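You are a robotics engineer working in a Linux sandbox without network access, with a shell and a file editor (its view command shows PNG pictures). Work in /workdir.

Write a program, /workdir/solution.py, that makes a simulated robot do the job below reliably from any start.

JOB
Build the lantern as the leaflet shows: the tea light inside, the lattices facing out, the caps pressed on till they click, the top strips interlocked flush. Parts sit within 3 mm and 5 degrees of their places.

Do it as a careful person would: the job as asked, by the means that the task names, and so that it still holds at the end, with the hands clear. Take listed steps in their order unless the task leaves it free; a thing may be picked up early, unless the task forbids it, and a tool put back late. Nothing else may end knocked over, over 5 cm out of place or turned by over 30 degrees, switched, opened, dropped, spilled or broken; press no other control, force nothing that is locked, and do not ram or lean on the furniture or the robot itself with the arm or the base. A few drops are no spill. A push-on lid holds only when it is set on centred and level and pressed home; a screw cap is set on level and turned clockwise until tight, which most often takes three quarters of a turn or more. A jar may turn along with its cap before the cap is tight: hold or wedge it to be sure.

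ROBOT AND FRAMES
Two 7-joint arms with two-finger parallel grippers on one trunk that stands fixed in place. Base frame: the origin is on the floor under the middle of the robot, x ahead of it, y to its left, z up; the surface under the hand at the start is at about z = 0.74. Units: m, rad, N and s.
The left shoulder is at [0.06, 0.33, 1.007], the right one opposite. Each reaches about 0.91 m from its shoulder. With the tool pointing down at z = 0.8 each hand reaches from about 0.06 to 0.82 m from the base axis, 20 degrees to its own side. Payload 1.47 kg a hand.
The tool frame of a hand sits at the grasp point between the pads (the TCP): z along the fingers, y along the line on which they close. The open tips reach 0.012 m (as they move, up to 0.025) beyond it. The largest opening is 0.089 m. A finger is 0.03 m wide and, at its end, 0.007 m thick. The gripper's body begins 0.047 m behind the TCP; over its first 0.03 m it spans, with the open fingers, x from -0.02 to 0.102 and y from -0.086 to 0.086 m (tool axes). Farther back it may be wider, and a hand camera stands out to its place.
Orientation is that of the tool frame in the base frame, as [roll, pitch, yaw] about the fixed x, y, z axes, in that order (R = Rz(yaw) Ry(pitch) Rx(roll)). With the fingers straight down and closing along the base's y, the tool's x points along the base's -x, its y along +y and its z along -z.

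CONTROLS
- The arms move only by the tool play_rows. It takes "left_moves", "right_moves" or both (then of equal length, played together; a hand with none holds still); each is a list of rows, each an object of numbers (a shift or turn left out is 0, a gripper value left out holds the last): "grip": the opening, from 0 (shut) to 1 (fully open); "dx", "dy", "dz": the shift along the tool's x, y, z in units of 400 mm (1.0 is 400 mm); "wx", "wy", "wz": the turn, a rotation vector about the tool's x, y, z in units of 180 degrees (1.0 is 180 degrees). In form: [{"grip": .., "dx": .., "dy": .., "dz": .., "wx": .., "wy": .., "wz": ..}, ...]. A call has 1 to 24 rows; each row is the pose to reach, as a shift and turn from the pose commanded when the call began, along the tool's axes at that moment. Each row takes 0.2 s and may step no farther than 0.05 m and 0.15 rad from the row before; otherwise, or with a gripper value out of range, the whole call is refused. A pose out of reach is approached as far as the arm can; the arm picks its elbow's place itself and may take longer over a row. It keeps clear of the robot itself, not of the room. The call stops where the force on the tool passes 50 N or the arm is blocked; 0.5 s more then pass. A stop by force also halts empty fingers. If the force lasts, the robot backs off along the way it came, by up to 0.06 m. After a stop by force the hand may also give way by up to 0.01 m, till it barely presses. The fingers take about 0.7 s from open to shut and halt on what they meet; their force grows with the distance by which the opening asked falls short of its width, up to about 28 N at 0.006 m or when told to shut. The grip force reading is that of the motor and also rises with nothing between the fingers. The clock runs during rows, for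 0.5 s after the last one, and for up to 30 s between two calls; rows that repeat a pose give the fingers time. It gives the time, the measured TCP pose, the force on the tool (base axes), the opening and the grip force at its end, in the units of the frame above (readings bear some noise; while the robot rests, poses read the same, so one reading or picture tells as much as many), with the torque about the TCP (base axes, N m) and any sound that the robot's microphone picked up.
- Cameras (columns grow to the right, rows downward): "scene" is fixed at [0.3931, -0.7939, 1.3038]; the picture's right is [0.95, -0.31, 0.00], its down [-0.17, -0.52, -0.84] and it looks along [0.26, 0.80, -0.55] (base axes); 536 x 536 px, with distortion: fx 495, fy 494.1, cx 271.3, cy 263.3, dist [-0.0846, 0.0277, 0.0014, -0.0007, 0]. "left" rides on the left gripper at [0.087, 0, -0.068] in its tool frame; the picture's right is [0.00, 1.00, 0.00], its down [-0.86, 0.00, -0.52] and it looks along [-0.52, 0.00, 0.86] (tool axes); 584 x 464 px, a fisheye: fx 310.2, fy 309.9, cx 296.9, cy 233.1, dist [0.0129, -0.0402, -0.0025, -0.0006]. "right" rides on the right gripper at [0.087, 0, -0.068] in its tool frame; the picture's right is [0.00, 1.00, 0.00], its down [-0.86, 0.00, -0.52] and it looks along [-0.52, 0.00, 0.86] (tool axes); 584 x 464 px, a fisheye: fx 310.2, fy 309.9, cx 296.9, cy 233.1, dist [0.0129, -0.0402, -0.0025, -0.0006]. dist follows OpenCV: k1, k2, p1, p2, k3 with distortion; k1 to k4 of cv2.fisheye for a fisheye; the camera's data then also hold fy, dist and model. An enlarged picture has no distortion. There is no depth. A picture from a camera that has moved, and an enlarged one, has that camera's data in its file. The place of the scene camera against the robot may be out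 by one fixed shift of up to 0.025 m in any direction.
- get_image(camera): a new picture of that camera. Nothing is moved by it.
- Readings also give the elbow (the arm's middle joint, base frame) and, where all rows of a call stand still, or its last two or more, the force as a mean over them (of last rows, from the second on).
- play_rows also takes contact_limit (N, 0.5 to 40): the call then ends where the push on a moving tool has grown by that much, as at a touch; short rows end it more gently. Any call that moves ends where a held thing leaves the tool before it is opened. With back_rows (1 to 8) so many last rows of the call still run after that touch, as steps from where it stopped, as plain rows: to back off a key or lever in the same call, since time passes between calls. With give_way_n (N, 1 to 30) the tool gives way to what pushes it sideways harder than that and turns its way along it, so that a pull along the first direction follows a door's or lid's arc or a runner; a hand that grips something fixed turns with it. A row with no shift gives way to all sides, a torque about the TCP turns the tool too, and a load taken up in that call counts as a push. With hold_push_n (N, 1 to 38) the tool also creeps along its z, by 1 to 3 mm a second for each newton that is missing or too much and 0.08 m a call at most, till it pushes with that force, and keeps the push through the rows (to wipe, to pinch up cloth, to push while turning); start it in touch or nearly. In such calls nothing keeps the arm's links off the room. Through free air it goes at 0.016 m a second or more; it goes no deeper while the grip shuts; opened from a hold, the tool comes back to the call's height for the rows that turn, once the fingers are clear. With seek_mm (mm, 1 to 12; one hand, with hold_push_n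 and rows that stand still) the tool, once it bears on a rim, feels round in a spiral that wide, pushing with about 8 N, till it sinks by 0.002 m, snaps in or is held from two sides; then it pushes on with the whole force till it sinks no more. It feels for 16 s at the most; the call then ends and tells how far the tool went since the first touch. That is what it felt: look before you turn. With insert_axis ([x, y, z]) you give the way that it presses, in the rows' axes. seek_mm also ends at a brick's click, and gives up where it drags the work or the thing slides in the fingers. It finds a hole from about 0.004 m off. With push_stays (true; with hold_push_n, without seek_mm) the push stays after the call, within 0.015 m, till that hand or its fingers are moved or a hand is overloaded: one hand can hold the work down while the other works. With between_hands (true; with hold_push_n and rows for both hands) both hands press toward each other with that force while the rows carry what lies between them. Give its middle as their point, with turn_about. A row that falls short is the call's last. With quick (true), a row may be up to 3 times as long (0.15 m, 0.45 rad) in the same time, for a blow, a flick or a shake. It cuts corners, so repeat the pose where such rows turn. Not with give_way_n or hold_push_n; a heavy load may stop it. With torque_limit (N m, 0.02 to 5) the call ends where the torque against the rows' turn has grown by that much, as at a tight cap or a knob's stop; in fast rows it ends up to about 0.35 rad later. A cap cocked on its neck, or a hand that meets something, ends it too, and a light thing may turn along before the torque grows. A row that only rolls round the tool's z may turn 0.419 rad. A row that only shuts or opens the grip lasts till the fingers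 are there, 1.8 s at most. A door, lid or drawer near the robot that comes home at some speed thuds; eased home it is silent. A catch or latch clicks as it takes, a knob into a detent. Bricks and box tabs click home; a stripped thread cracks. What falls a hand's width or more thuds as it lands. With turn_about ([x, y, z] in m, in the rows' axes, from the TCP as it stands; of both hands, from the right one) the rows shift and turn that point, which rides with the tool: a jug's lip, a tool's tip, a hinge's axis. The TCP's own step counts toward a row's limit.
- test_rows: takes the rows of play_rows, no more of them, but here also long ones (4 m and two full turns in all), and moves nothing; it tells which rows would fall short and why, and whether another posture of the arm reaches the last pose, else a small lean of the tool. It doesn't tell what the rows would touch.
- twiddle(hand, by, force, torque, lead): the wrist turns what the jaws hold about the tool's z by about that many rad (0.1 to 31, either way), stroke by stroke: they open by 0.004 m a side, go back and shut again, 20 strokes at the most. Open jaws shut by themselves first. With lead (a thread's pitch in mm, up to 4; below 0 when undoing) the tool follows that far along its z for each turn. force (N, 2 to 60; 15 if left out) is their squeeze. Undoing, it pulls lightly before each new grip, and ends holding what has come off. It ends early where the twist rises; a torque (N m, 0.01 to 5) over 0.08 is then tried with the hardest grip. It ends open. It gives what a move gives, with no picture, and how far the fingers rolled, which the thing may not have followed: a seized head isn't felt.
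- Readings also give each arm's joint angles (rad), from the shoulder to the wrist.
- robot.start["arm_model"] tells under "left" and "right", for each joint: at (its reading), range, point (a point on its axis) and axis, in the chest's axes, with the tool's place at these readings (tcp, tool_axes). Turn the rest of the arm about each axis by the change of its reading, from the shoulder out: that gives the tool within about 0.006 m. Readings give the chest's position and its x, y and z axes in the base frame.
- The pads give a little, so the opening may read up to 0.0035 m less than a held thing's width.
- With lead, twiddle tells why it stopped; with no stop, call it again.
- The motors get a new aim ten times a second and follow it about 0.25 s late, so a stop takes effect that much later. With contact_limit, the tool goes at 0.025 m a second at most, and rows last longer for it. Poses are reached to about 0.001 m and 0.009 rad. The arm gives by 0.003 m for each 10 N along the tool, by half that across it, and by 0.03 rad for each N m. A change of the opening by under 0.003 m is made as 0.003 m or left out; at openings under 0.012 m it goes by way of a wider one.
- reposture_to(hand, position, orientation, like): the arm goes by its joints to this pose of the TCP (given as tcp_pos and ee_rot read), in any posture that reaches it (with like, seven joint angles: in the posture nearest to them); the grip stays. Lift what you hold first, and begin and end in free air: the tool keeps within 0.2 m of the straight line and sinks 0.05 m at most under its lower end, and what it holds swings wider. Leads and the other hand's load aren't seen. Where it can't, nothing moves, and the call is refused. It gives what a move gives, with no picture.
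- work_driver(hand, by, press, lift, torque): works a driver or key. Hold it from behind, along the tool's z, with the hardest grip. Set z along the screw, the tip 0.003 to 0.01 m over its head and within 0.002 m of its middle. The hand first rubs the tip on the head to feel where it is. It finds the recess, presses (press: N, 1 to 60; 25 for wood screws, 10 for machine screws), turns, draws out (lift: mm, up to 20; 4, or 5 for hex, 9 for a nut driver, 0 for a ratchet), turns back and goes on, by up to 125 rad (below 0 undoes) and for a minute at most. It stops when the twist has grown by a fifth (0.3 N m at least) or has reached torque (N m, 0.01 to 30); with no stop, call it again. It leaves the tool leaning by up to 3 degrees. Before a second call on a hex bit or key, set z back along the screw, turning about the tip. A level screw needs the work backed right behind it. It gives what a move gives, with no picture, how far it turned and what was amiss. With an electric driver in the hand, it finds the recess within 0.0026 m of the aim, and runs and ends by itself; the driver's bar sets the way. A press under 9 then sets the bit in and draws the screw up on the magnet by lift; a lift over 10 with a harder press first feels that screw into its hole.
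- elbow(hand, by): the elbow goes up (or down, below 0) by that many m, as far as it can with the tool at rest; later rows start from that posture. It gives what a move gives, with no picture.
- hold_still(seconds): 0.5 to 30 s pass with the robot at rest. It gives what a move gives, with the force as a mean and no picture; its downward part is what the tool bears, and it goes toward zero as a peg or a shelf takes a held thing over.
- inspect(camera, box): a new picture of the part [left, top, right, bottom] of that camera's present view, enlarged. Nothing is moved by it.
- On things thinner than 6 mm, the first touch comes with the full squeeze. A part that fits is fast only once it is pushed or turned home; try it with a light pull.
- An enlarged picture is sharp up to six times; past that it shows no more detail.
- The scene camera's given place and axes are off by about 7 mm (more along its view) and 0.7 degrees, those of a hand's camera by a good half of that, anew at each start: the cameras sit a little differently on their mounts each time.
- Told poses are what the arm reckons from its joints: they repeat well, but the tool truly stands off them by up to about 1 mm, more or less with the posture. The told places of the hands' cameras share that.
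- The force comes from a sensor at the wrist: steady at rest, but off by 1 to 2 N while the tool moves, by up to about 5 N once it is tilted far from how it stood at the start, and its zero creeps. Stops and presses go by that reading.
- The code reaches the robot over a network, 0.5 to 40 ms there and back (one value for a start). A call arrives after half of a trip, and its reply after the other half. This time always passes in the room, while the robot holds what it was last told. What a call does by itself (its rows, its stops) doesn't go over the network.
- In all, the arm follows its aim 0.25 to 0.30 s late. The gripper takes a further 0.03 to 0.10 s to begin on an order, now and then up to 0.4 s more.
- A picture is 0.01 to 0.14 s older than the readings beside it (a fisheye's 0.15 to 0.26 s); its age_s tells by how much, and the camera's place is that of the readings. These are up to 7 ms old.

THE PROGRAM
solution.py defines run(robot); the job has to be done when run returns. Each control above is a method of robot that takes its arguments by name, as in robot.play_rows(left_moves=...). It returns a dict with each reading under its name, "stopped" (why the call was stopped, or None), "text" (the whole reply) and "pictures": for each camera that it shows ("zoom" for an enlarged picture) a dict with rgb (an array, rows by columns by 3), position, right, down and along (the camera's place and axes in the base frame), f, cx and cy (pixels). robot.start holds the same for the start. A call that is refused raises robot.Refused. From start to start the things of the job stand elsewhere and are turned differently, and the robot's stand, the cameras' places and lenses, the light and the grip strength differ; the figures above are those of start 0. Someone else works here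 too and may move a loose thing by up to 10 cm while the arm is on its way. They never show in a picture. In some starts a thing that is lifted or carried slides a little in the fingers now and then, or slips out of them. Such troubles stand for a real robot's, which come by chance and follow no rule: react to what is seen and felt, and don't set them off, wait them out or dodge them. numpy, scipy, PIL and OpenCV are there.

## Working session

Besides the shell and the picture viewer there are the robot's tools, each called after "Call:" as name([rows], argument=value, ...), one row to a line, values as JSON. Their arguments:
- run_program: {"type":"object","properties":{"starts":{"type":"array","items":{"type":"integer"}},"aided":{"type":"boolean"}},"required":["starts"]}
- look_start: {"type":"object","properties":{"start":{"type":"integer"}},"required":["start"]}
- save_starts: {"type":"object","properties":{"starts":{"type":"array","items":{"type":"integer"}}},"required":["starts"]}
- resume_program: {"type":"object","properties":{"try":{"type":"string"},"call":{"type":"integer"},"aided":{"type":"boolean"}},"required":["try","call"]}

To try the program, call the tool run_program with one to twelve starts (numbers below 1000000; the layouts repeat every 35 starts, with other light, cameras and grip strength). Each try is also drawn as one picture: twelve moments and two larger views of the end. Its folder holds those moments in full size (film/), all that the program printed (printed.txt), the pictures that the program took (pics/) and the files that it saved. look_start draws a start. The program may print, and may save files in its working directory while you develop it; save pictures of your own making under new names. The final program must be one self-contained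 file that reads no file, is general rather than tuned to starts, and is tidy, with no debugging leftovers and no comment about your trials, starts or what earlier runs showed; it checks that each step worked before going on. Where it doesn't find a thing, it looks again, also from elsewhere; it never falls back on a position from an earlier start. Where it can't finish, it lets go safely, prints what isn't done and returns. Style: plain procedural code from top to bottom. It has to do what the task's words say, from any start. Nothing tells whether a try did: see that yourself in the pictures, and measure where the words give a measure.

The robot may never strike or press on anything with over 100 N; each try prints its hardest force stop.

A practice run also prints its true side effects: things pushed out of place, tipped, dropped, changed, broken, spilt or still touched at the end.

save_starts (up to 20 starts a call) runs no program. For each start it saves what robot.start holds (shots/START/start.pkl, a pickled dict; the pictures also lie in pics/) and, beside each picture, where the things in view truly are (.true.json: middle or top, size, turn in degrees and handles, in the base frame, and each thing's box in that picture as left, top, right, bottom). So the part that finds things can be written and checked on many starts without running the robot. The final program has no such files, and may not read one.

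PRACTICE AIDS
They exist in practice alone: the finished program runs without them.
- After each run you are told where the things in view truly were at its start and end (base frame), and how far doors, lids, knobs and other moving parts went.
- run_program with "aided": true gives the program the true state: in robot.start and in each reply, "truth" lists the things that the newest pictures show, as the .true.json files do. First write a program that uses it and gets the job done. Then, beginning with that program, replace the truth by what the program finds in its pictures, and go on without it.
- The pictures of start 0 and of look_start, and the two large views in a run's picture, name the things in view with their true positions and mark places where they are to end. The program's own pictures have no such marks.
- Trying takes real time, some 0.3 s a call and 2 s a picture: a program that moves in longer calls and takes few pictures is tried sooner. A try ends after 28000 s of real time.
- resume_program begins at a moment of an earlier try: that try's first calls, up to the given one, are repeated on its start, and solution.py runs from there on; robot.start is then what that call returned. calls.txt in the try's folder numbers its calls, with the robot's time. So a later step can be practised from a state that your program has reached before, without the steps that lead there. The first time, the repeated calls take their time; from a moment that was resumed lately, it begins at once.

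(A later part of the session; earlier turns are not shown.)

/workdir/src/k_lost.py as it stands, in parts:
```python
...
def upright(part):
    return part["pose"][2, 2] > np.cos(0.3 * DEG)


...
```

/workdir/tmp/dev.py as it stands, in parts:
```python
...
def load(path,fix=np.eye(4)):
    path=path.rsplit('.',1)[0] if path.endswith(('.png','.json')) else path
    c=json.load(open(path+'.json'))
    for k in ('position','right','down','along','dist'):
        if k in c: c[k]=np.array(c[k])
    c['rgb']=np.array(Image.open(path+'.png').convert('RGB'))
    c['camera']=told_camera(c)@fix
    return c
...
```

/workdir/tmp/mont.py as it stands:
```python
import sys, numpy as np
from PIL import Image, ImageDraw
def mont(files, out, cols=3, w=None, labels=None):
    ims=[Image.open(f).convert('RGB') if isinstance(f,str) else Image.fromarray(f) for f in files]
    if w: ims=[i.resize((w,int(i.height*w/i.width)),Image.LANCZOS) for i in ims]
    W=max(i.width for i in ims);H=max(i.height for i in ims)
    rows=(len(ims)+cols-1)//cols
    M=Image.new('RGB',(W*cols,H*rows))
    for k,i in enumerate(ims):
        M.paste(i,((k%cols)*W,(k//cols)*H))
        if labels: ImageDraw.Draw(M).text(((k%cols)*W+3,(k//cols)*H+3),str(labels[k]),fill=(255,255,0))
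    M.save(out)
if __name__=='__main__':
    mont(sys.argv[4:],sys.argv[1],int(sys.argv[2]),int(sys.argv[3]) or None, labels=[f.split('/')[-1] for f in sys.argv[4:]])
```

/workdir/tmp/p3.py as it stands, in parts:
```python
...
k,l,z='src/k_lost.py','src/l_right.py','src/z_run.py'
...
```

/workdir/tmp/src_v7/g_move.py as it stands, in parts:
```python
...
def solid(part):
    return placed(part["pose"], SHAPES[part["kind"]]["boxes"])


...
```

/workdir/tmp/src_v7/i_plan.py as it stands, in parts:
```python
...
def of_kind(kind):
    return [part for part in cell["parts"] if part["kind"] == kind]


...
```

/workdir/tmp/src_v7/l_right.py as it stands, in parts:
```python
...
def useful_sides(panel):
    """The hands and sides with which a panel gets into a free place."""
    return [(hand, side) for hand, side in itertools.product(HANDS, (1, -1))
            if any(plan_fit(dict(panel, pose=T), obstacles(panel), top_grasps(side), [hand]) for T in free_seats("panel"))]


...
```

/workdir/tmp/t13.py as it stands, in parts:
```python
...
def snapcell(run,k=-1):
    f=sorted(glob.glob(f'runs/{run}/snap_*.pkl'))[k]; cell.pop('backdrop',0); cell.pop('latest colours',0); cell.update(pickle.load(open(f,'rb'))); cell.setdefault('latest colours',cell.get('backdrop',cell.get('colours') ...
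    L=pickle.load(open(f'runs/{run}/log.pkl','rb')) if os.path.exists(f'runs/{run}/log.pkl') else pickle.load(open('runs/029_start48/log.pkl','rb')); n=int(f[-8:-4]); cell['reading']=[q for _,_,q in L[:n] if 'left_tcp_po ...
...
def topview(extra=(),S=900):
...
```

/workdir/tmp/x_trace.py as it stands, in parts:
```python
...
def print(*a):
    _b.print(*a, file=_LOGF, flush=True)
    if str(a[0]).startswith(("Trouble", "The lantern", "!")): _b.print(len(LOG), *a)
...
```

```bash
cd /workdir; cat src/l_right.py
```

```text
# ---------------------------------------------------------------- putting a fallen part right

SLIDE_CELLS = 2


def other_rests(kind):
    """The sides, other than its foot, from which a fallen part can be stood up."""
    if kind.endswith("strip"):
        return [turn((0, angle, 0)) for angle in (np.pi / 2, -np.pi / 2)]
    count = 8 if kind in ROUND else 4
    rests = [turn((np.pi / 2, 0, 0)) @ turn(UP * 2 * np.pi * k / count) for k in range(count)]
    return rests[1::2] if kind == "panel" else rests


def holds(part):
    """The grasps for which the fingers have room where the part lies; more room costs less."""
    choices = any_grasps(part["kind"])
    picks = part["pose"] @ np.array([grasp["closing"] for grasp in choices])
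    others, found = obstacles(part), []
    for k in np.flatnonzero(workable(picks, choices[0]["thickness"])):
        clear = gaps([picks[k], backed_off(picks[k])], gripper_boxes(choices[k]["width"]), others[1:]).min()
        if clear > 1.5 * MM:
            found.append(dict(choices[k], cost=choices[k]["cost"] + 60 * max(0.005 - clear, 0)))
    return found


def stand_up(part, others, choices=None, hands=HANDS):
    """A plan for standing the part up where it is, or None."""
    kind = part["kind"]
    targets = [resting(kind, turn(UP * yaw) @ rest, part["pose"][:2, 3]) for rest in standing(kind) for yaw in yaws_for(kind, rest)[:4]]
    return plan(part, targets, HOVER, others, choices or any_grasps(kind), hands)


def plan_righting(part):
    """How to put a part down so that it can be taken to its place, or else stood up, from there; or None."""
    kind = part["kind"]
    chosen = plan_aside(part, standing(kind), onward=plan_fit) if upright(part) else None
    choices = [] if chosen else holds(part)
    if choices:
        chosen = plan_aside(part, standing(kind), onward=plan_fit, choices=choices)
    if choices and not chosen and not near_rest(part, other_rests(kind)):
        chosen = plan_aside(part, other_rests(kind), onward=stand_up, choices=choices)
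    return chosen


def near_rest(part, rests):
    """Whether the part lies in one of the rests, and could be stood up from there."""
    return max(rest[2] @ part["pose"][2, :3] for rest in rests) > 0.9 and stand_up(part, obstacles(part)) is not None


# A panel does not stand safely by itself. So it is stood on the table between fingers that are open just this far,
# and these slide along its faces to its top.
CAGE = 0.0125


def facing(choices, side):
    """Those grasps of a panel that have the tool's y (1), or its opposite (-1), towards the paper."""
    return [grasp for grasp in choices if grasp["pose"][1, 1] * side > 0]


def top_grasps(side):
    return [grasp for grasp in facing(grasps("panel"), side) if grasp["closing"] is grasp["pose"]]


def useful_sides(panel):
    """The hands and sides with which a panel gets into a free place."""
    return [(hand, side) for hand, side in itertools.product(HANDS, (1, -1))
            if any(plan_fit(dict(panel, pose=T), obstacles(panel), top_grasps(side), [hand]) for T in free_seats("panel"))]


def cage_way(T, start, grasp):
    """The tool's poses from the start, round the corner of the panel at T, to the grasp."""
    pads = pose(UP * 0.016)
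    first, last = inverse(T) @ start @ pads, grasp["pose"] @ pads
    corner = np.array([np.clip(1.3 * first[0, 3], -0.048, 0.048), 0, 0.12])
    swing = to_vector(last @ inverse(first))[3:]
    return np.array([T @ pose((1 - f) ** 2 * first[:3, 3] + 2 * f * (1 - f) * corner + f ** 2 * last[:3, 3],
                              turn(f * swing) @ first[:3, :3]) @ inverse(pads) for f in np.arange(1, 23) / 22])


def plan_regrip(panel):
    """How to stand a fallen panel up and take it on from there in the same hand, or None."""
    def onward(stood, others):
        then = plan_fit(stood, others, top_grasps(side), [hand])
        if then:
            way = cage_way(stood["pose"], stood["tool"], then["grasp"])
            if ease(hand, way).min() > 0 and room(hand, way, CAGE, others + solid(stood)).min() > 1.5 * MM:
                return then
        return None

    choices = holds(panel)
    for hand, side in useful_sides(panel) if choices else []:
        chosen = facing(choices, side) and plan_aside(panel, standing("panel"), (), onward, facing(choices, side), [hand])
        if chosen:
            return chosen
    return None


def fit_by_regrip(panel, chosen):
    """Take a fallen panel to its place as plan_regrip() has chosen."""
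    hand, grasp = chosen["hand"], chosen["then"]["grasp"]
    print("regrip", hand, round(chosen["grasp"]["cost"], 2), panel["pose"][:2, 3], chosen["spot"][:2, 3], chosen["spot"][2, :3])
    if pick(hand, panel, chosen["grasp"]):
        set_down(hand, chosen["spot"])
        set_opening(hand, CAGE)
        if play(hand, cage_way(panel["pose"], cell["command"][hand], grasp), contact_limit=8):
            let_go(hand)
            panel["lost"] = True
            raise Trouble("the fingers do not slide along the panel")
        take_up(hand, panel, grasp)
        fit_held(hand, chosen["then"]["target"])


def slide_cell(kind, T):
    """The cell of the search below that stands for the pose T."""
    return tuple(map_cells(apply(T, middle_of(kind))) // SLIDE_CELLS)


def slide_search(kind, start, firm, movable=()):
    """The cheapest ways for sliding a part from the start to every place, keeping off the firm boxes and, where that is
    no great detour, off the movable ones. Returns each cell's cost (as a length) and the cell before it."""
    tall = [B for B in firm if corners([B])[:, 2].max() > cell["table"] + 0.03]
    burden = 1.0 * ground_cells(firm, 0) + 3.0 * ground_cells(tall, 0) + 0.02 * ground_cells(movable, 0.002)
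    burden += 0.01 * ground_cells(firm, 0.008) + 0.002 * ground_cells(tall, 0.03) + 0.002 * ~cell["area"]
    reach = 55
    there = shifted(start, np.r_[MAP_CORNER + reach * MAP_STEP, 0] - apply(start, middle_of(kind)))
    footprint = ground_cells(placed(there, SHAPES[kind]["boxes"]), -0.001)[:2 * reach + 1, :2 * reach + 1]
    prices = 1 + 0.5 * cv2.filter2D(burden, -1, footprint.astype(float)) + 5000 * (cell["inland"] == 0)
    prices = SLIDE_CELLS * MAP_STEP * prices[::SLIDE_CELLS, ::SLIDE_CELLS]
    cells, steps = np.arange(prices.size).reshape(prices.shape), [(1, 0), (0, 1), (1, 1), (1, -1)]
    ends = np.array([np.roll(cells, step, (0, 1)).ravel() for step in steps])
    lengths = np.linalg.norm(steps, axis=1)[:, None] * (prices.ravel() + prices.ravel()[ends]) / 2
    graph = sparse.csr_matrix((lengths.ravel(), (np.tile(cells.ravel(), len(steps)), ends.ravel())))
    costs, before = csgraph.dijkstra(graph, False, cells[slide_cell(kind, start)], return_predecessors=True)
    return costs.reshape(prices.shape), before


def slide_way(kind, start, goal, costs, before):
    """The shifts, in small steps, that take a part from the start to the goal."""
    chain = [np.ravel_multi_index(slide_cell(kind, goal), costs.shape)]
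    while before[chain[-1]] >= 0:
        chain.append(before[chain[-1]])
    stops = np.transpose(np.unravel_index(chain[::-1], costs.shape)) * SLIDE_CELLS * MAP_STEP
    stops = np.array([(0, 0), *ndimage.gaussian_filter1d(stops - stops[0], 2, axis=0, mode="nearest")[2:-2:2], (goal - start)[:2, 3]])
    return np.c_[stops, np.zeros(len(stops))]


def press_spots(part):
    """Where the finger tips may press on a part to drag it, with their costs. A propped panel is best taken low, so that
    its prop stays; a steep one can only be taken by its top."""
    kind, T = part["kind"], part["pose"]
    if kind == "frame":
        return [(0, apply(T, point * MM)) for point, _, _ in grip_spots(kind)]
    middle = apply(T, middle_of(kind))
    if kind == "post" or kind.endswith("strip"):
        return [(2 * abs(along), middle + along * T[:3, 2 * (kind == "post")]) for along in (0, -0.025, 0.025, -0.05, 0.05)]
    if kind != "panel" or abs(T[2, 1]) > np.cos(2 * DEG):
        return [(0, middle)]
    downhill = unit(T[:3, 1] * T[2, 1] - UP)
    if abs(T[2, 1]) < np.cos(25 * DEG):
        return [(0, apply(T, 0.95 * np.sign(T[2, :3]) * (abs(T[2, :3]) > 0.2) * (0.0485, 0, 0.062) + middle_of(kind)))]
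    return [(0.2, middle), (0, middle + 0.025 * downhill)]


def top_of(part, spot):
    """The part's highest point round a spot, or None if it is not there."""
    eyes = spot + [(x, y, 0.2) for x in (-0.005, 0, 0.005) for y in (-0.005, 0, 0.005)]
    drop = min(ray_hits(eyes, -UP, *B).min() for B in solid(part))
    return spot + UP * (0.2 - drop) if np.isfinite(drop) else None


def plan_drag(part, way):
    """The longest stretch of the way along which a hand can drag the part: that stretch, the hand and its poses; or None."""
    tops = [(cost, top_of(part, spot)) for cost, spot in press_spots(part)]
    for count in (60, 36, 24, 14, 8, 4):
        options = [(cost + lean, np.array([shifted(tips_on(top, yaw, lean), shift) for shift in way[:count]]))
                   for cost, top in tops if top is not None and on_table(top + way[:count], 0).all()
                   for lean in (0.0, 0.3, 0.6) for yaw in np.arange(12) * np.pi / 6]
        found = first_workable(options, 0, obstacles(part)[1:])
        if found:
            return (way[:count], *found)
    return None


def drag(part, way, hand, poses):
    """Press the finger tips on the part and take it along the way; then see where it and those that it touched are."""
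    print("drag", part["kind"], hand, len(way), apply(part["pose"], middle_of(part["kind"]))[:2].round(3).tolist(), way[-1].round(3).tolist(), poses[0][2, 2])
    touched = [other for other in cell["parts"] if other is not part and other["kind"] in SMALL + ("frame",) and "seat" not in other
               and gaps([shifted(part["pose"], shift) for shift in way], SHAPES[part["kind"]]["boxes"], solid(other)).min() < 0.003]
    travel(hand, shifted(poses[0], UP * 0.03), 0)
    if feel(hand, -UP * 0.04, 3, 0.003):
        start = tool(hand)
        for first in range(0, len(way), 6):
            rows = [shifted(start, shift + UP * (cell["command"][hand] - start)[2, 3]) for shift in way[first:first + 6]]
            if play(hand, rows, hold_push_n=8, contact_limit=15):
                break
        part["pose"] = shifted(part["pose"], (tool(hand) - start)[:3, 3] * (1, 1, 0))
    nudge(hand, pose(UP * BACK_OFF))
    for moved in [part] + touched:
        examine(moved)


def drag_clear(part):
    """Drag the part to where it has more room. Returns whether there was a way to."""
    kind, start, others = part["kind"], part["pose"], obstacles(part)[1:]
    search = slide_search(kind, start, others)
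    lying = shifted(start, -np.r_[apply(start, middle_of(kind))[:2], corners(solid(part))[:, 2].min()])
    for margin in (0.026, 0.008):
        goals = free_spots(placed(lying, SHAPES[kind]["boxes"]), [0], others, margin) @ lying
        costs = [search[0][slide_cell(kind, goal)] + 0.1 * k / len(goals) for k, goal in enumerate(goals)]
        for k in [k for k in np.argsort(costs) if np.linalg.norm((goals[k] - start)[:2, 3]) > 0.025][:5]:
            found = plan_drag(part, slide_way(kind, start, goals[k], *search))
            if found:
                drag(part, *found)
                return True
    return False


def drag_to_edge(panel):
    """Do one move towards sliding a fallen panel part way over the table's edge, where it can be taken by its faces:
    clear its way, or drag it. Returns whether there was one."""
    flat, boxes = laid("panel", panel["pose"], np.array([0, np.copysign(1, panel["pose"][2, 1]), 0])), SHAPES["panel"]["boxes"]
    propped = panel["pose"][2, 3] + panel["pose"][2, :3] @ middle_of("panel") > cell["table"] + 0.006
    movable = [part for part in cell["parts"] if part["kind"] in SMALL + ("frame",) and "seat" not in part
               and (not propped or gaps([flat], boxes, solid(part))[0] > 0)]
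    others, middle, tries = obstacles(panel, *movable), apply(flat, middle_of("panel")), 0
    search = slide_search("panel", flat, others[1:], [B for part in movable for B in solid(part)])
    rim = map_points(middle[2])[(cell["inland"] > 0.003) & (cell["inland"] < 0.005) & (np.indices(MAP_SIZE).sum(axis=0) % 10 == 0)]
    goals = [shifted(flat, point - middle) for point in rim if point[0] < 0.7 and np.linalg.norm(point - middle) > 0.012]
    sides = useful_sides(panel) or list(itertools.product(HANDS, (1, -1)))
    for goal in sorted(goals, key=lambda goal: search[0][slide_cell("panel", goal)]):
        if gaps([goal], boxes, others[1:])[0] < 0.004 or not any(
                stand_up(dict(panel, pose=goal), others, facing(any_grasps("panel"), side), [hand]) for hand, side in sides):
            continue
        way = slide_way("panel", flat, goal, *search)
        needed = [B for shift in [*way[::3], way[-1]] for B in placed(shifted(flat, shift), boxes)]
        blocking = [part for part in movable if gaps([np.eye(4)], solid(part), needed)[0] < 0.002]
        if blocking:
            chosen = plan_aside(blocking[0], standing(blocking[0]["kind"]), placed(np.eye(4), needed, 0.015))
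            if chosen:
                set_aside(blocking[0], chosen)
                return True
        found = plan_drag(panel, way)
        if found:
            drag(panel, *found)
            return True
        tries += 1
        if tries == 12:
            break
    return drag_clear(panel)
```

```bash
cd /workdir; sed -n 322,345p runs/037_start287/trace.txt | cut -c1-140; cat tmp/calls.py | head -20
```

```text
== call 532 step t=1162 wall=1624
drag panel left 60 [0.771, 0.052] [-0.06, 0.4, 0.0] -0.9553364891256059
  unwind left [-1.54 -0.39  0.58  1.92  0.21  1.56 -0.29] 1.0
  filling 0.4 8
  fits [1.04 1.03 1.03 1.03 0.98 0.98 0.98 0.98] 1.04
    #96 panel m=1.04 [ 0.  0.  0.  0.  0. -0.]
    #97 panel m=1.04 [ 0.  0.  0.  0.  0. -0.]
    #98 panel m=1.04 [ 0.  0.  0.  0.  0. -0.]
    #99 panel m=1.04 [ 0.  0.  0.  0.  0. -0.]
  lattice 0 0 405 780 0.674469
found panel 1.04 [0.7545, 0.068, 0.7437] [-0. -1.  0.] False
== call 549 step t=1203 wall=1680
drag panel left 60 [0.754, 0.068] [-0.056, 0.39, 0.0] -0.9553364891256059
  filling 0.47 5
  fits [1.05 1.05 1.05 1.05 1.05 1.05 1.05 1.05] 1.05
    #100 panel m=1.05 [ 0. -0.  0. -0.  0.  0.]
    #101 panel m=1.05 [ 0. -0.  0. -0.  0.  0.]
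    #102 panel m=1.05 [ 0. -0.  0. -0.  0.  0.]
    #103 panel m=1.05 [ 0. -0.  0. -0.  0.  0.]
  lattice 0 0 374 780 0.674469
found panel 1.05 [0.7533, 0.0954, 0.7437] [-0. -1.  0.] False
== call 562 step t=1238 wall=1733
drag panel left 60 [0.753, 0.095] [-0.084, 0.356, 0.0] -0.9553364891256059
  filling 0.49 5
import pickle,sys,numpy as np
L=pickle.load(open(f'runs/{sys.argv[1]}/log.pkl','rb'))
a0=int(sys.argv[2]); b0=int(sys.argv[3]) if len(sys.argv)>3 else len(L)
for i in range(a0%len(L),b0):
    n,a,q=L[i]
    if n=='play_rows':
        h='left' if 'left_moves' in a else 'right'; r=a[h+'_moves'][-1]
        print(i,h[0],len(a[h+'_moves']),a.get('contact_limit',''),[round(r[k]*(400 if k[0]=='d' else 180),1) for k in ('dx','dy','dz','wx','wy','wz')],q[h+'_tcp_pos'],q[h+'_ee_rot'],'F',q[h+'_contact_force'],'w',q[h+'_width'],q[h+'_joint angles'] if '-j' in sys.argv[0:1] or len(sys.argv)>4 else '',[l[:150] for l in q['text'].split('\n') if not l.startswith(('right_','chest','left_','time','left joints','right joints'))] or '')
    else: print(i,n,a)
```

```bash
cd /workdir; python - <<'E'
import pickle
L=pickle.load(open('runs/037_start287/log.pkl','rb'))
for i in list(range(535,542))+list(range(550,556))+list(range(640,650)):
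    n,a,q=L[i]
    if n=='play_rows' and 'left_moves' in a:
        print(i,len(a['left_moves']),a.get('contact_limit',''),a.get('hold_push_n',''),q['left_tcp_pos'],q['left_ee_rot'],q['left_contact_force'],str(q['stopped'])[:90])
E
python tmp/mont.py /tmp/m1.png 3 560 runs/037_start287/ov_{096,097,132}.jpg
```

```text
535 5   [0.7465, 0.075, 0.8141] [3.14, -0.314, -0.523] [-0.6, 0.1, -0.5] None
536 3   [0.7452, 0.0928, 0.8914] [3.037, -0.401, -0.501] [-0.8, 0.1, -0.3] None
538 10   [0.7325, 0.143, 0.8742] [2.601, -0.293, 0.337] [-0.7, 0.2, -0.3] None
540 18   [0.3274, 0.601, 1.1172] [3.134, 0.002, 0.705] [-0.7, -0.3, -0.4] None
550 14 3  [0.7487, 0.0711, 0.7737] [3.14, -0.298, -0.527] [-1.3, 0.3, 1.8] stopped in row 14 (left hand): the force on the tool changed by as much as was asked; the 
551 6 15 8 [0.7367, 0.098, 0.7738] [3.14, -0.312, -0.527] [-0.6, 0.7, 0.3] stopped in row 6 (left hand): the force on the tool changed by as much as was asked; the c
552 5   [0.7367, 0.0994, 0.8136] [3.14, -0.316, -0.527] [-0.9, 0.3, -0.4] None
553 5   [0.7596, 0.1058, 0.8918] [3.037, -0.189, -0.26] [-0.9, -0.1, 0.0] None
555 9   [0.7216, 0.1668, 0.8734] [2.602, -0.292, 0.342] [-0.7, 0.3, -0.2] None
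641 9   [0.7722, 0.2357, 0.8041] [-3.14, -0.3, -0.522] [-0.9, 0.5, -0.4] None
642 14 3  [0.7724, 0.2353, 0.7737] [-3.14, -0.298, -0.524] [-0.5, 0.5, 0.0] stopped in row 14 (left hand): the force on the tool changed by as much as was asked; the 
643 6 15 8 [0.7732, 0.2463, 0.7737] [3.14, -0.309, -0.527] [-1.7, 1.2, 2.2] stopped in row 5 (left hand): the force on the tool changed by as much as was asked; the c
644 5   [0.7735, 0.2456, 0.8139] [3.141, -0.309, -0.527] [-0.8, 0.6, -0.4] None
645 5   [0.7901, 0.2316, 0.8921] [-3.095, -0.203, -0.271] [-0.6, 0.4, -0.2] None
647 10   [0.7604, 0.3132, 0.8739] [2.604, -0.29, 0.341] [-0.5, 0.5, -0.3] None
649 19   [0.7184, 0.2232, 0.8796] [2.688, -0.405, 1.667] [-0.4, 0.8, -0.9] None
```

View /tmp/m1.png

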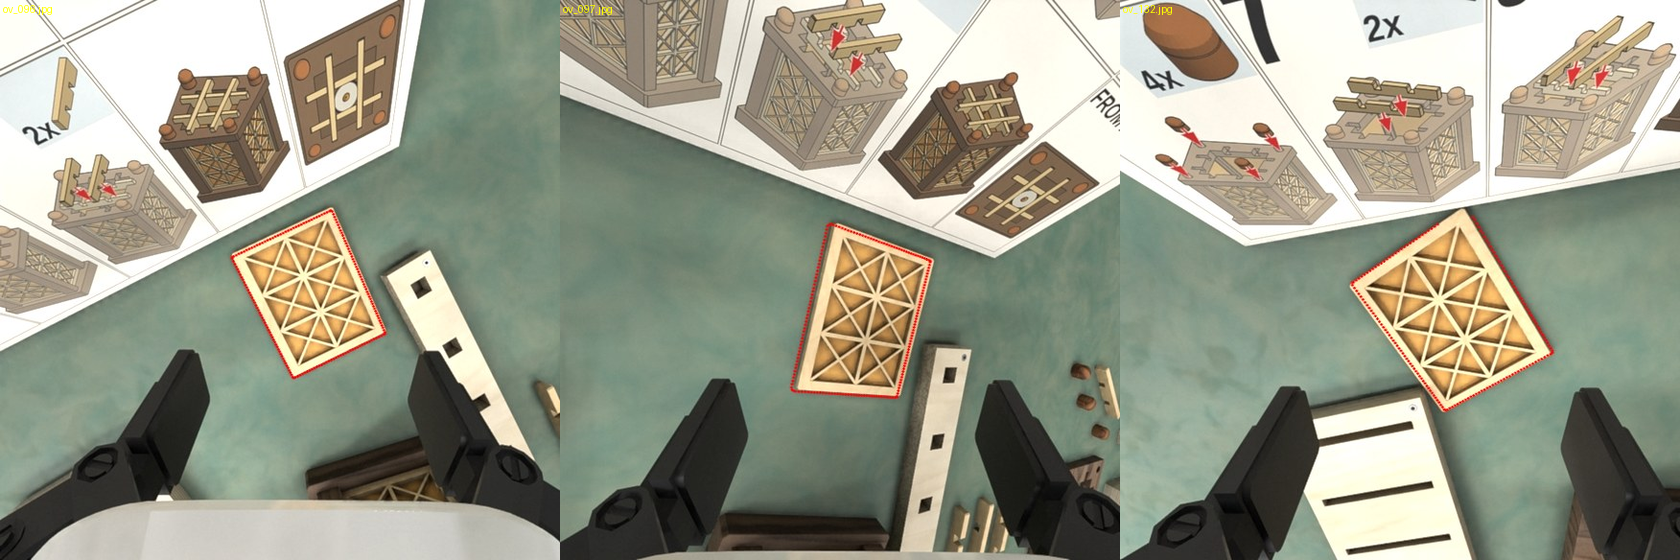

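```bash
cd /workdir; python - <<'E'
import pickle,glob,numpy as np
L=pickle.load(open('runs/037_start287/log.pkl','rb'))
print(L[551][2]['stopped']); print([l for l in L[551][2]['text'].split('\n') if not l.startswith(('right_','chest','left_','time'))])
# all drag calls: lean direction against the drag's direction, and whether stopped
from scipy.spatial.transform import Rotation as R
rows=[]
for d in sorted(glob.glob('runs/03[457]_*/log.pkl')):
    L=pickle.load(open(d,'rb'))
    for i,(n,a,q) in enumerate(L):
        if n=='play_rows' and a.get('hold_push_n'):
            h='left' if 'left_moves' in a else 'right'; r=a[h+'_moves'][-1]
            M=R.from_euler('xyz',q[h+'_ee_rot']).as_matrix(); s=M@np.array([r['dx'],r['dy'],r['dz']])*0.4
            if np.linalg.norm(s)<0.01: continue
            rows.append((d[5:17],i,round(float(M[:2,2]@s[:2]/np.linalg.norm(s[:2])),2),bool(q['stopped']),np.round(q[h+'_contact_force'],0).tolist(),round(q[h+'_tcp_pos'][0],2)))
for lo,hi in((-1,-.2),(-.2,-.05),(-.05,.05),(.05,.2),(.2,1)):
    s=[r for r in rows if lo<=r[2]<hi]; print(lo,hi,len(s),sum(r[3] for r in s))
print([r[1:5] for r in rows if r[0].endswith('287')][:14])
print([r[4] for r in rows if not r[3]][::8])
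E
```

```text
stopped in row 6 (left hand): the force on the tool changed by as much as was asked; the commanded pose now lies on the row's line, as far along as the tool got
["left joints allow a turn about the tool's z of: [3.316, -3.665]", "stopped in row 6 (left hand): the force on the tool changed by as much as was asked; the commanded pose now lies on the row's line, as far along as the tool got"]
-1 -0.2 17 5
-0.2 -0.05 14 8
-0.05 0.05 70 13
0.05 0.2 12 0
0.2 1 7 1
[(323, 0.3, True, [-1.0, 0.0, 2.0]), (336, 0.29, False, [-1.0, 0.0, 4.0]), (337, 0.29, False, [-2.0, 0.0, 4.0]), (338, 0.26, False, [-3.0, 0.0, 5.0]), (339, 0.25, False, [-3.0, 0.0, 6.0]), (340, -0.0, False, [-0.0, -3.0, 10.0]), (341, -0.13, False, [-2.0, -4.0, 8.0]), (342, -0.15, False, [-2.0, -5.0, 10.0]), (343, -0.15, True, [-1.0, 1.0, 1.0]), (469, 0.15, False, [-2.0, 4.0, 8.0]), (470, 0.14, False, [-3.0, 0.0, 7.0]), (471, 0.19, False, [-1.0, 2.0, 7.0]), (472, 0.24, False, [-1.0, 5.0, 7.0]), (534, -0.29, True, [-1.0, 0.0, -0.0])]
[[-1.0, -4.0, 6.0], [-1.0, -1.0, 8.0], [0.0, -3.0, 7.0], [-0.0, 0.0, 8.0], [-3.0, -3.0, 9.0], [-0.0, -2.0, 8.0], [2.0, -2.0, 5.0], [3.0, -1.0, 7.0], [-1.0, 1.0, 9.0], [-0.0, -3.0, 10.0], [-3.0, -3.0, 9.0], [-0.0, -1.0, 9.0]]
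```

```bash
cd /workdir; grep -n -A14 "dropped cap" runs/037_start297/trace.txt | cut -c1-140; grep -n "found\|aside\|Trouble" runs/037_start297/trace.txt | tail -12 | cut -c1-140; grep -A12 "^cap " runs/037_start297/trace.txt | tail -14 | cut -c1-120; sed -n '/^def find_way/,/^def unwind/p' src/g_move.py
```

```text
213:! dropped cap 4 17 [0.63 0.11 0.96]
214-Trouble: the cap is not in the fingers
215-== call 311 step t=616 wall=846
216-  spots [[0.758, 0.216, 0.752], [0.431, -0.546, 0.899], [0.862, 0.286, 0.856]] [8.27 4.1  2.87]
217-  filling 0.64 20
218-  filling -0.21 34
219-  filling -0.06 10
220-  filling -0.05 23
221-  filling 0.8 30
222-  fits [0.98 0.98 0.89 0.87 0.86 0.84 0.84 0.78] 0.98
223-    #54 cap m=0.98 [-0.  0.  0.  0.  0.  0.]
224-    #55 cap m=0.98 [-0.  0.  0.  0.  0.  0.]
225-    #56 cap m=0.98 [-0.  0.  0.  0.  0.  0.]
226-    #57 cap m=0.98 [-0.  0.  0.  0.  0.  0.]
227-found cap 0.98 [0.7585, 0.2145, 0.7517] [ 0.75 -0.39 -0.53] True
23:aside lower strip left 0.0 [0.52 0.14] [ 0.38 -0.03] [0. 0. 1.]
181:Trouble: the frame is not in the fingers
195:found frame 1.04 [0.6387, 0.5486, 0.7475] [-0.  0.  1.] False
214:Trouble: the cap is not in the fingers
227:found cap 0.98 [0.7585, 0.2145, 0.7517] [ 0.75 -0.39 -0.53] True
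280:found cap 0.87 [0.7465, 0.2009, 0.7541] [0.02 0.02 1.  ] True
373:Trouble: the cap does not go into its place
388:found cap 1.0 [0.7423, 0.1998, 0.7526] [-0.  0.  1.] True
482:Trouble: the cap does not go into its place
573:Trouble: the cap does not go into its place
664:Trouble: the cap does not go into its place
751:Trouble: the cap does not go into its place
--
cap left 2
    #158 lantern m=0.88 [-0.1   0.22  0.01 -0.04  0.08 -0.03]
    #158 lantern m=0.90 [ 0.08  0.01 -0.15  0.   -0.06  0.01]
    #158 cap m=0.90 [-1.45  1.    0.59 -0.06 -0.2  -0.  ]
  align [-0.06 -1.63 -3.88  2.66  4.4  -0.  ]
    #159 lantern m=0.89 [ 0.2  -0.24  0.16 -0.06  0.07 -0.  ]
    #159 lantern m=0.92 [ 0.07  0.01 -0.13  0.   -0.08  0.02]
    #159 cap m=0.94 [-1.69  1.07  0.77 -0.12 -0.16 -0.01]
  align [-0.5   0.55  0.77  1.65  4.12 -0.  ]
  down 3 12.7 [-0.6, 0.2, 1.0]
    #160 lantern m=0.91 [-0.    0.04  0.16 -0.08  0.07  0.06]
    #160 lantern m=0.91 [ 0.1   0.   -0.12  0.01 -0.06  0.06]
    #160 cap m=0.90 [-1.53  1.15  0.62 -0.1  -0.23 -0.01]
def find_way(hand, start, goal, width, others, load):
    """Poses to pass on the way to the goal (the last of them), or None."""
    ends = np.array([start, goal])
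    end_room, end_ease = room(hand, ends, width, others, load), ease(hand, ends)

    def free(stops, slack):
        poses = np.array([T for a, b in zip([start] + stops, stops) for T in between(hand, a, b, 0.012, 0.07)])
        if ease(hand, poses).min() < min(0.05, end_ease.min() - 0.02):
            return False
        from_ends = np.linalg.norm((poses[:, None] - ends) * (0.07, 0.07, 0.07, 1), axis=(-2, -1))
        least = np.maximum(end_room - slack, np.minimum(end_room - 0.001, 0.0015))
        needed = np.minimum(0.018, (least + 0.2 * np.maximum(from_ends - 0.03 - 5 * slack, 0)).min(axis=1))
        return all((room(hand, poses[k::4], width, others, load) > needed[k::4]).all() for k in range(min(4, len(poses))))

    def raised(T, height, spread):
        yaw, lean = yaw_and_lean(hand, T)
        inward = unit((cell["shoulder"][hand] - T[:3, 3]) * (1, 1, 0))
        place = np.r_[T[:2, 3], max(height, T[2, 3])] + spread * (0.1 * random.random() * inward + random.normal(0, 0.03, 3))
        return aim(place, yaw, lean * (1 - spread * random.random()) - spread * 0.4 * random.random() * inward[:2])

    random = np.random.default_rng(0)
    lowest = min(start[2, 3], goal[2, 3])
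    ways = [[goal]] + [[raised(start, z, 0), raised(goal, z, 0), goal] for z in np.arange(lowest + 0.03, 1.15, 0.03)]
    ways += [[raised(start, z, spread), raised(goal, z, spread), goal]
             for spread in np.linspace(0.1, 1.5, 150) for z in [random.uniform(lowest, 1.17)]]
    return next((stops for slack in (0.001, 0.004, 0.012) for stops in ways if free(stops, slack)), None)


def load_of(hand):
    held = cell["held"].get(hand)
    return placed(held["grip"], SHAPES[held["kind"]]["boxes"]) if held else []


def go(hand, goal, width=None):
    """Take the hand to the goal through free air. Returns whether it got there."""
    start, held = cell["command"][hand], cell["held"].get(hand)
    closing = [] if width is None or width > opening(hand) else gripper_boxes(width)[6:]
    stops = find_way(hand, start, goal, max(opening(hand), width or 0), obstacles(held), load_of(hand) + closing)
    if stops is None:
        raise Trouble("no free way for the %s hand" % hand)
    stopped = play(hand, [T for a, b in zip([start] + stops, stops) for T in between(hand, a, b) + [b]], width)
    miss = to_vector(inverse(cell["command"][hand]) @ tool(hand))
    astray = np.linalg.norm(miss[:3]) > 0.008 or np.linalg.norm(miss[3:]) > 0.04
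    cell["command"][hand] = cell["command"][hand] @ from_vector(miss * (1 if astray else 0.4))
    check_hold(hand)
    return not stopped and not astray


def winding(hand):
    """How far the shoulder's first joint is turned from the middle of its range."""
    return abs(cell["reading"][hand + "_joint angles"][0])


def park(hand):
    """Take the hand out to the side, and unwind its shoulder there if need be: at once, or else bit by bit."""
    T, side = PARKED[hand], 1 if hand == "left" else -1
    if np.linalg.norm(tool(hand) - T) > 0.1:
        go(hand, T)
    relaxed, share = np.array([0, -0.4, 0.65 * side, 1.9, 0.25 * side, 1.55, 0]), 1.0
    for _ in range(6):
        if winding(hand) < 1.0 and np.linalg.norm(tool(hand) - T) < 0.1:
            break
        angles = np.array(cell["reading"][hand + "_joint angles"])
        print("  unwind", hand, angles, share)
        try:
            call("reposture_to", hand=hand, position=T[:3, 3].tolist(), orientation=Rotation.from_matrix(T[:3, :3]).as_euler("xyz").tolist(),
                 like=(angles + share * (relaxed - angles)).tolist())
            cell["command"][hand], share = tool(hand), 1.0
        except Trouble:
            share /= 2
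        check_hold(hand)


def travel(hand, goal, width=None):
    """Take the hand to the goal, with the other one out of the way. A goal that it misses is shunned from then on."""
    park(other_hand(hand))
    for again in (False, True):
        if again or winding(hand) > 1.6:
            park(hand)
        if go(hand, goal, width):
            return
    cell["missed"][hand].append(goal)
    raise Trouble("the %s hand does not get there" % hand)


def nudge(hand, change):
    """Move the hand a little, by a shift and turn in the base frame."""
    goal = change @ cell["command"][hand]
    play(hand, between(hand, cell["command"][hand], goal, 0.012, 0.05) + [goal])
    check_hold(hand)


def feel(hand, shift, force, step=0.005):
    """Go straight on by the shift, in steps that long, and stop at a touch of that force. Returns whether there was one."""
    count = int(np.linalg.norm(shift) / step) + 1
    stopped = play(hand, [shifted(cell["command"][hand], shift * (k + 1) / count) for k in range(count)], contact_limit=force)
    check_hold(hand)
    return bool(stopped)


def set_opening(hand, width):
    play(hand, [cell["command"][hand]], width)


def check_hold(hand):
    """Keep track of the held part, and notice if it has left the fingers."""
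    part = cell["held"].get(hand)
    if part:
        part["pose"] = tool(hand) @ part["grip"]
        if opening(hand) < part["thickness"] - 4 * MM or "held thing" in (cell["reading"]["stopped"] or ""):
            del cell["held"][hand]
            part["lost"] = True
            raise Trouble("the %s is not in the fingers" % part["kind"])


PARKED = {"left": aim((0.33, 0.6, 1.12), np.pi + 0.7), "right": aim((0.33, -0.6, 1.12), np.pi - 0.7)}
```

```bash
cd /workdir; sed -n 228,296p runs/037_start297/trace.txt | grep -v "lantern m\|align" | cut -c1-110; python - <<'E'
from PIL import Image
import glob
d='runs/037_start297/'
names=['ov_054','ov_056','ov_068','ov_069','ov_070','ov_072','ov_073','ov_160']
o=Image.new('RGB',(1600,800))
for k,n in enumerate(names):
    im=Image.open(d+n+'.jpg'); w,h=im.size
    if k<5: im=im.crop((w*0.3,h*0.3,w*0.7,h*0.7))
    o.paste(im.resize((400,400),Image.LANCZOS),(400*(k%4),400*(k//4)))
o.save('/tmp/m1.png')
E
```

```text
  unwind left [-1.19 -0.33  0.32  1.92  0.1   1.54 -0.19] 1.0
    #58 cap m=0.82 [-0.09  0.06  0.39  0.    0.   -0.  ]
  width 0.02 [0.2, -0.6, -0.7] 27.5
cap right 0
    #59 cap m=1.00 [-0.21  0.41 -0.72 -0.04  0.03 -0.  ]
  down 3 2.4 [0.1, -0.8, -0.4]
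    #60 cap m=0.91 [0.64 0.08 2.24 0.02 0.07 0.  ]
  seat 0.91 [0.64 0.08 2.24 0.02 0.07 0.  ]
== call 370 step t=776 wall=1216
    #61 cap m=0.83 [ 2.74 -1.8   0.62  0.02  0.01 -0.  ]
  width 0.0196 [0.0, 0.3, 0.9] 28.3
cap left 3
    #62 cap m=1.00 [-0.99  1.51  0.19 -0.04  0.06 -0.03]
  down 3 2.5 [-0.3, 0.3, 1.0]
    #63 cap m=0.88 [-0.52  0.63  2.25  0.05  0.09 -0.  ]
  seat 0.88 [-0.52  0.63  2.25  0.05  0.09 -0.  ]
== call 387 step t=836 wall=1396
  unwind left [-2.37  0.84  2.21  1.85 -0.66  1.81  0.55] 1.0
    #64 cap m=0.85 [ 0.82 -0.3   0.68  0.01  0.01  0.  ]
  width 0.02 [0.1, -0.6, -0.8] 27.9
cap right 1
    #65 cap m=1.00 [ 0.04  0.37 -0.02 -0.02 -0.02  0.  ]
    #66 cap m=1.00 [ 0.05  0.39 -0.05 -0.02  0.01  0.  ]
  down 3 3.1 [-0.1, -0.7, -0.6]
    #67 cap m=0.92 [ 0.68  0.01  2.55 -0.05  0.11 -0.  ]
  seat 0.92 [ 0.68  0.01  2.55 -0.05  0.11 -0.  ]
== call 405 step t=898 wall=1558
drag cap left 5 [0.758, 0.215] [-0.038, 0.015, 0.0] -0.9999999999999999
  filling 0.75 33
  fits [0.87 0.83 0.83 0.83 0.83 0.83 0.82 0.82] 0.87
    #68 cap m=0.87 [ 0. -0.  0. -0.  0. -0.]
    #69 cap m=0.87 [ 0. -0.  0. -0.  0. -0.]
    #70 cap m=0.87 [ 0. -0.  0. -0.  0. -0.]
    #71 cap m=0.87 [ 0. -0.  0. -0.  0. -0.]
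found cap 0.87 [0.7465, 0.2009, 0.7541] [0.02 0.02 1.  ] True
== call 422 step t=972 wall=1741
    #72 cap m=0.89 [ 0.89  3.36 -0.51 -2.   -2.35 -0.01]
  width 0.0192 [-0.5, 0.1, 0.8] 27.9
cap left 2
    #73 cap m=0.88 [-1.24  1.1   1.9  -0.06 -0.34 -0.  ]
    #74 cap m=0.94 [-1.6   1.15  2.16 -0.06 -0.19 -0.  ]
  down 3 12.9 [-0.5, -0.3, 1.4]
    #75 cap m=0.88 [-1.46  1.17  2.05 -0.09 -0.3  -0.  ]
```

View /tmp/m1.png

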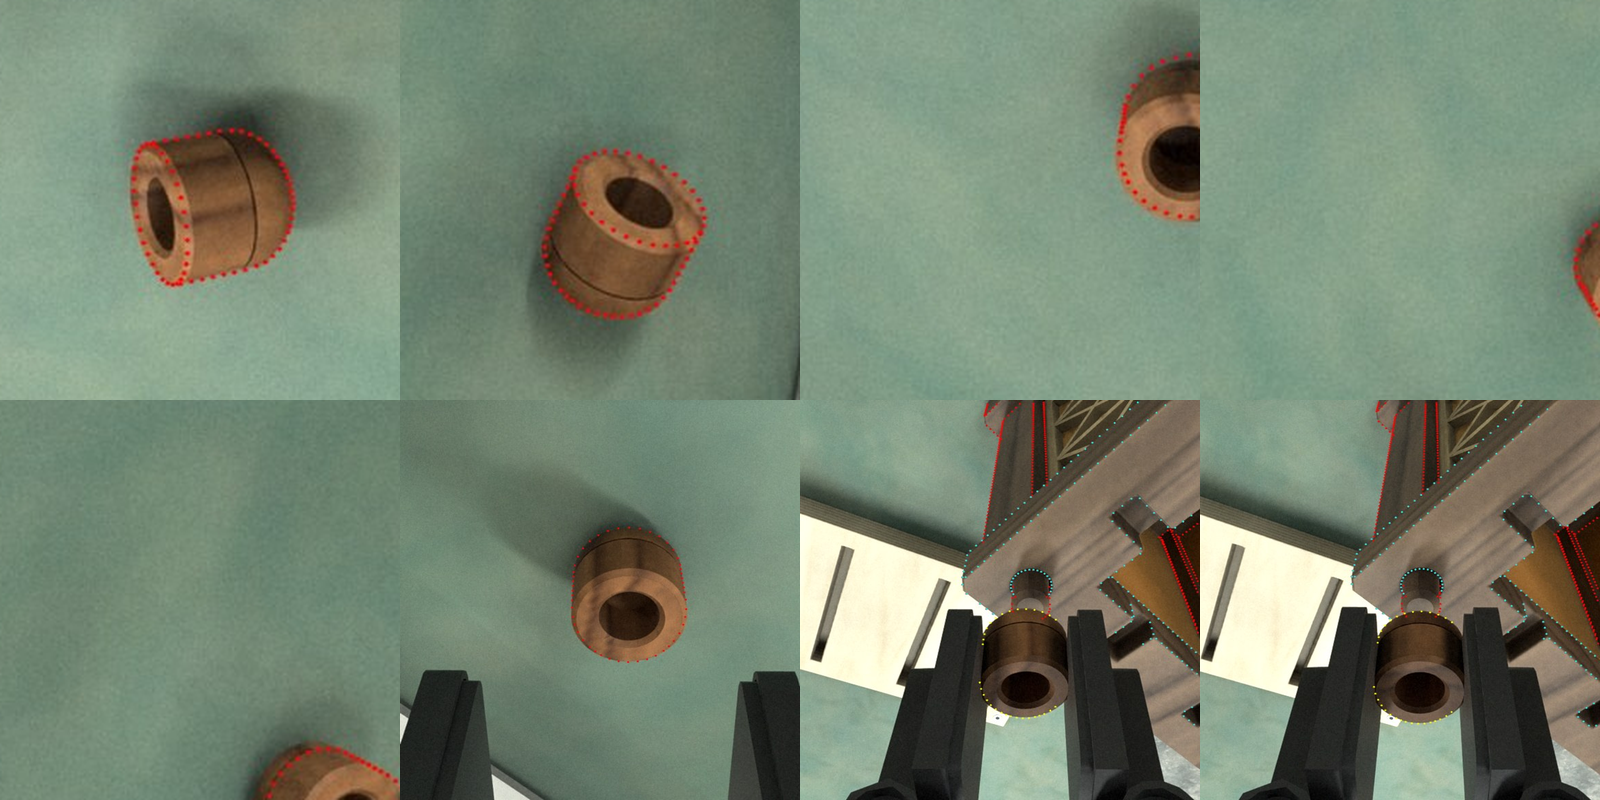

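```bash
cd /workdir; sed -n '/^def tints/,/^def /p;/^def from_above/,/^def /p' src/*.py | head -40; cat tmp/t13.py | head -30; grep -n "cap" src/b_shapes.py | cut -c1-200; grep -A8 "dropped cap" runs/037_start294/trace.txt | cut -c1-130; python - <<'E'
from PIL import Image
im=Image.open('/workdir/runs/037_start294/film.png'); w,h=im.size
im.crop((0,600,w,h)).save('/tmp/m1.png')
E
```

```text
def tints(picture):
    """Per pixel: how much redder it is than the green table top, how surely it shows that top (above 0: it does),
    and how much bluer and brighter it is."""
    if "tints" not in picture:
        image = cv2.GaussianBlur(picture["rgb"].astype(np.float32), (0, 0), 0.8)
        logs = np.log(image + 8)
        red, blue, bright = logs[..., 0] - logs[..., 1], logs[..., 2] - logs[..., 1], logs[..., 1]
        lit = (image[..., 1] > 36) & (image[..., 0] < 245)
        green = lit & (red < -0.04) & (blue < -0.03) & (red + blue < -0.15)
        if green.mean() > 0.02:
            cell["green"] = [np.median(tint[green]) for tint in (red, blue, bright)]
        red, blue, bright = (tint - usual for tint, usual in zip((red, blue, bright), cell["green"]))
        bare = np.minimum(0.065 - 0.5 * (red + blue), 0.19 - red)
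        picture["tints"] = np.dstack([red, np.where(lit, bare, -0.05), blue, bright]).astype(np.float16)
    return picture["tints"].astype(np.float32)


def from_above(picture, image, points, outside):
def from_above(picture, image, points, outside):
    uv = project(picture, points).astype(np.float32)
    return cv2.remap(image, uv, None, cv2.INTER_LINEAR, borderMode=cv2.BORDER_CONSTANT, borderValue=(outside,) * 3)


def calibrate(pictures, table):
exec(open('tmp/dev.py').read())
import glob,sys
def snapcell(run,k=-1):
    f=sorted(glob.glob(f'runs/{run}/snap_*.pkl'))[k]; cell.pop('backdrop',0); cell.pop('latest colours',0); cell.update(pickle.load(open(f,'rb'))); cell.setdefault('latest colours',cell.get('backdrop',cell.get('colours'))); cell['leaflet']=[B for B in cell['fixtures'] if abs(B[1][1]-0.212)<1e-6]; cell.setdefault('missed',{h:[] for h in HANDS}); 'area' in cell and note_table(cell['area'])
    L=pickle.load(open(f'runs/{run}/log.pkl','rb')) if os.path.exists(f'runs/{run}/log.pkl') else pickle.load(open('runs/029_start48/log.pkl','rb')); n=int(f[-8:-4]); cell['reading']=[q for _,_,q in L[:n] if 'left_tcp_pos' in q][-1]; return L
def show():
    for p in cell['parts']:
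        if 'seat' not in p: print(p['kind'],p['pose'][:3,3].round(3),round(yaw_of(p['pose'])/DEG),p.get('lost',''))
def survey_of(run,first=True):
    """survey pictures of a run with the cameras fixed as in its first snapshot"""
    snapcell(run,1); fs=[f for f in sorted(glob.glob(f'runs/{run}/pics/*.png')) if f.endswith(('left.png','right.png')) and not os.path.basename(f).startswith('000')]
    fs=fs[:16] if first else fs[-16:]
    return [load(f,cell['camera_fix']['left' if 'left' in os.path.basename(f) else 'right']) for f in fs]
def topview(extra=(),S=900):
    im=np.zeros((int(0.8*S),int(1.3*S),3),np.uint8)
    def px(p): return np.round(np.c_[(0.75-p[:,1])*S,(1.0-p[:,0])*S]).astype(np.int32)
    g=map_points(0)[cell['area']][:,:2]; cv2.fillConvexPoly(im,cv2.convexHull(px(g)),(40,70,50))
    def draw(B,c): cv2.polylines(im,[cv2.convexHull(px(corners([B])))],True,c,1,cv2.LINE_AA)
    for B in cell['fixtures']: draw(B,(200,200,200))
    for p in cell['parts']:
        for B in solid(p): draw(B,(255,160,60) if 'seat' not in p else (120,160,255))
    for B,c in extra: draw(B,c)
    return im
124:def cap_shape():
140:          "frame": frame_shape(), "cap": cap_shape(), "lower strip": strip_shape(True), "upper strip": strip_shape(False)}
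! dropped cap 3 26 [ 0.36 -0.1   0.96]
Trouble: the cap is not in the fingers
== call 392 step t=923 wall=1220
  unwind right [-1.31 -0.35  0.41  1.92  0.13  1.54 -0.22] 1.0
  spots [[0.807, 0.316, 0.856], [0.867, 0.098, 0.935], [0.786, -0.006, 0.778]] [2.3  1.97 1.04]
  filling 0.02 9
  filling 0.02 36
  filling -0.3 26
  filling -0.32 30
```

View /tmp/m1.png

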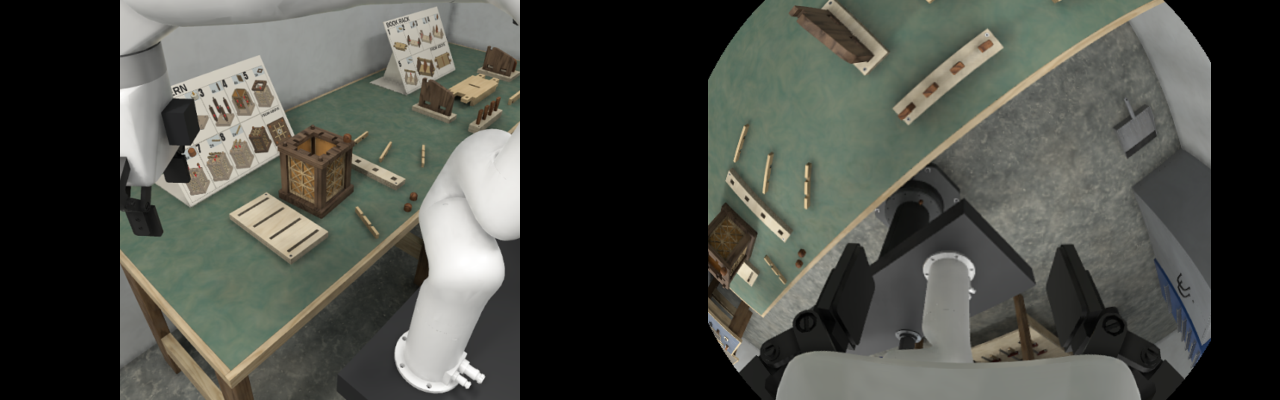

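```bash
cd /workdir; ls runs/037_start287/snap_* | sed 's/.*snap_//' | tr '\n' ' '; cat > tmp/t50.py <<'E'
exec(open('tmp/t13.py').read())
run='037_start287'; fs=sorted(glob.glob(f'runs/{run}/snap_*.pkl')); tr=[]
for k in range(len(fs)):
    n=int(fs[k][-8:-4])
    if 264<n<600:
        snapcell(run,k); p=[p for p in of_kind('panel') if 'seat' not in p and not upright(p)]
        if p: tr+=[(B,(0,255,255)) for B in solid(p[0])]
k=[i for i,f in enumerate(fs) if int(f[-8:-4])>340][0]
snapcell(run,k); cv2.imwrite('/tmp/m1.png',topview(tr,1000))
print(useful_sides([p for p in of_kind('panel') if 'seat' not in p][0]))
E
timeout 300 python tmp/t50.py
```

```text
0004.pkl 0038.pkl 0087.pkl 0103.pkl 0125.pkl 0156.pkl 0174.pkl 0190.pkl 0214.pkl 0234.pkl 0257.pkl 0264.pkl 0320.pkl 0334.pkl 0356.pkl 0417.pkl 0435.pkl 0451.pkl 0466.pkl 0486.pkl 0501.pkl 0516.pkl 0532.pkl 0549.pkl 0562.pkl 0575.pkl 0588.pkl 0601.pkl 0615.pkl 0628.pkl 0641.pkl 0654.pkl 0667.pkl [('left', 1), ('right', 1), ('right', -1)]
```

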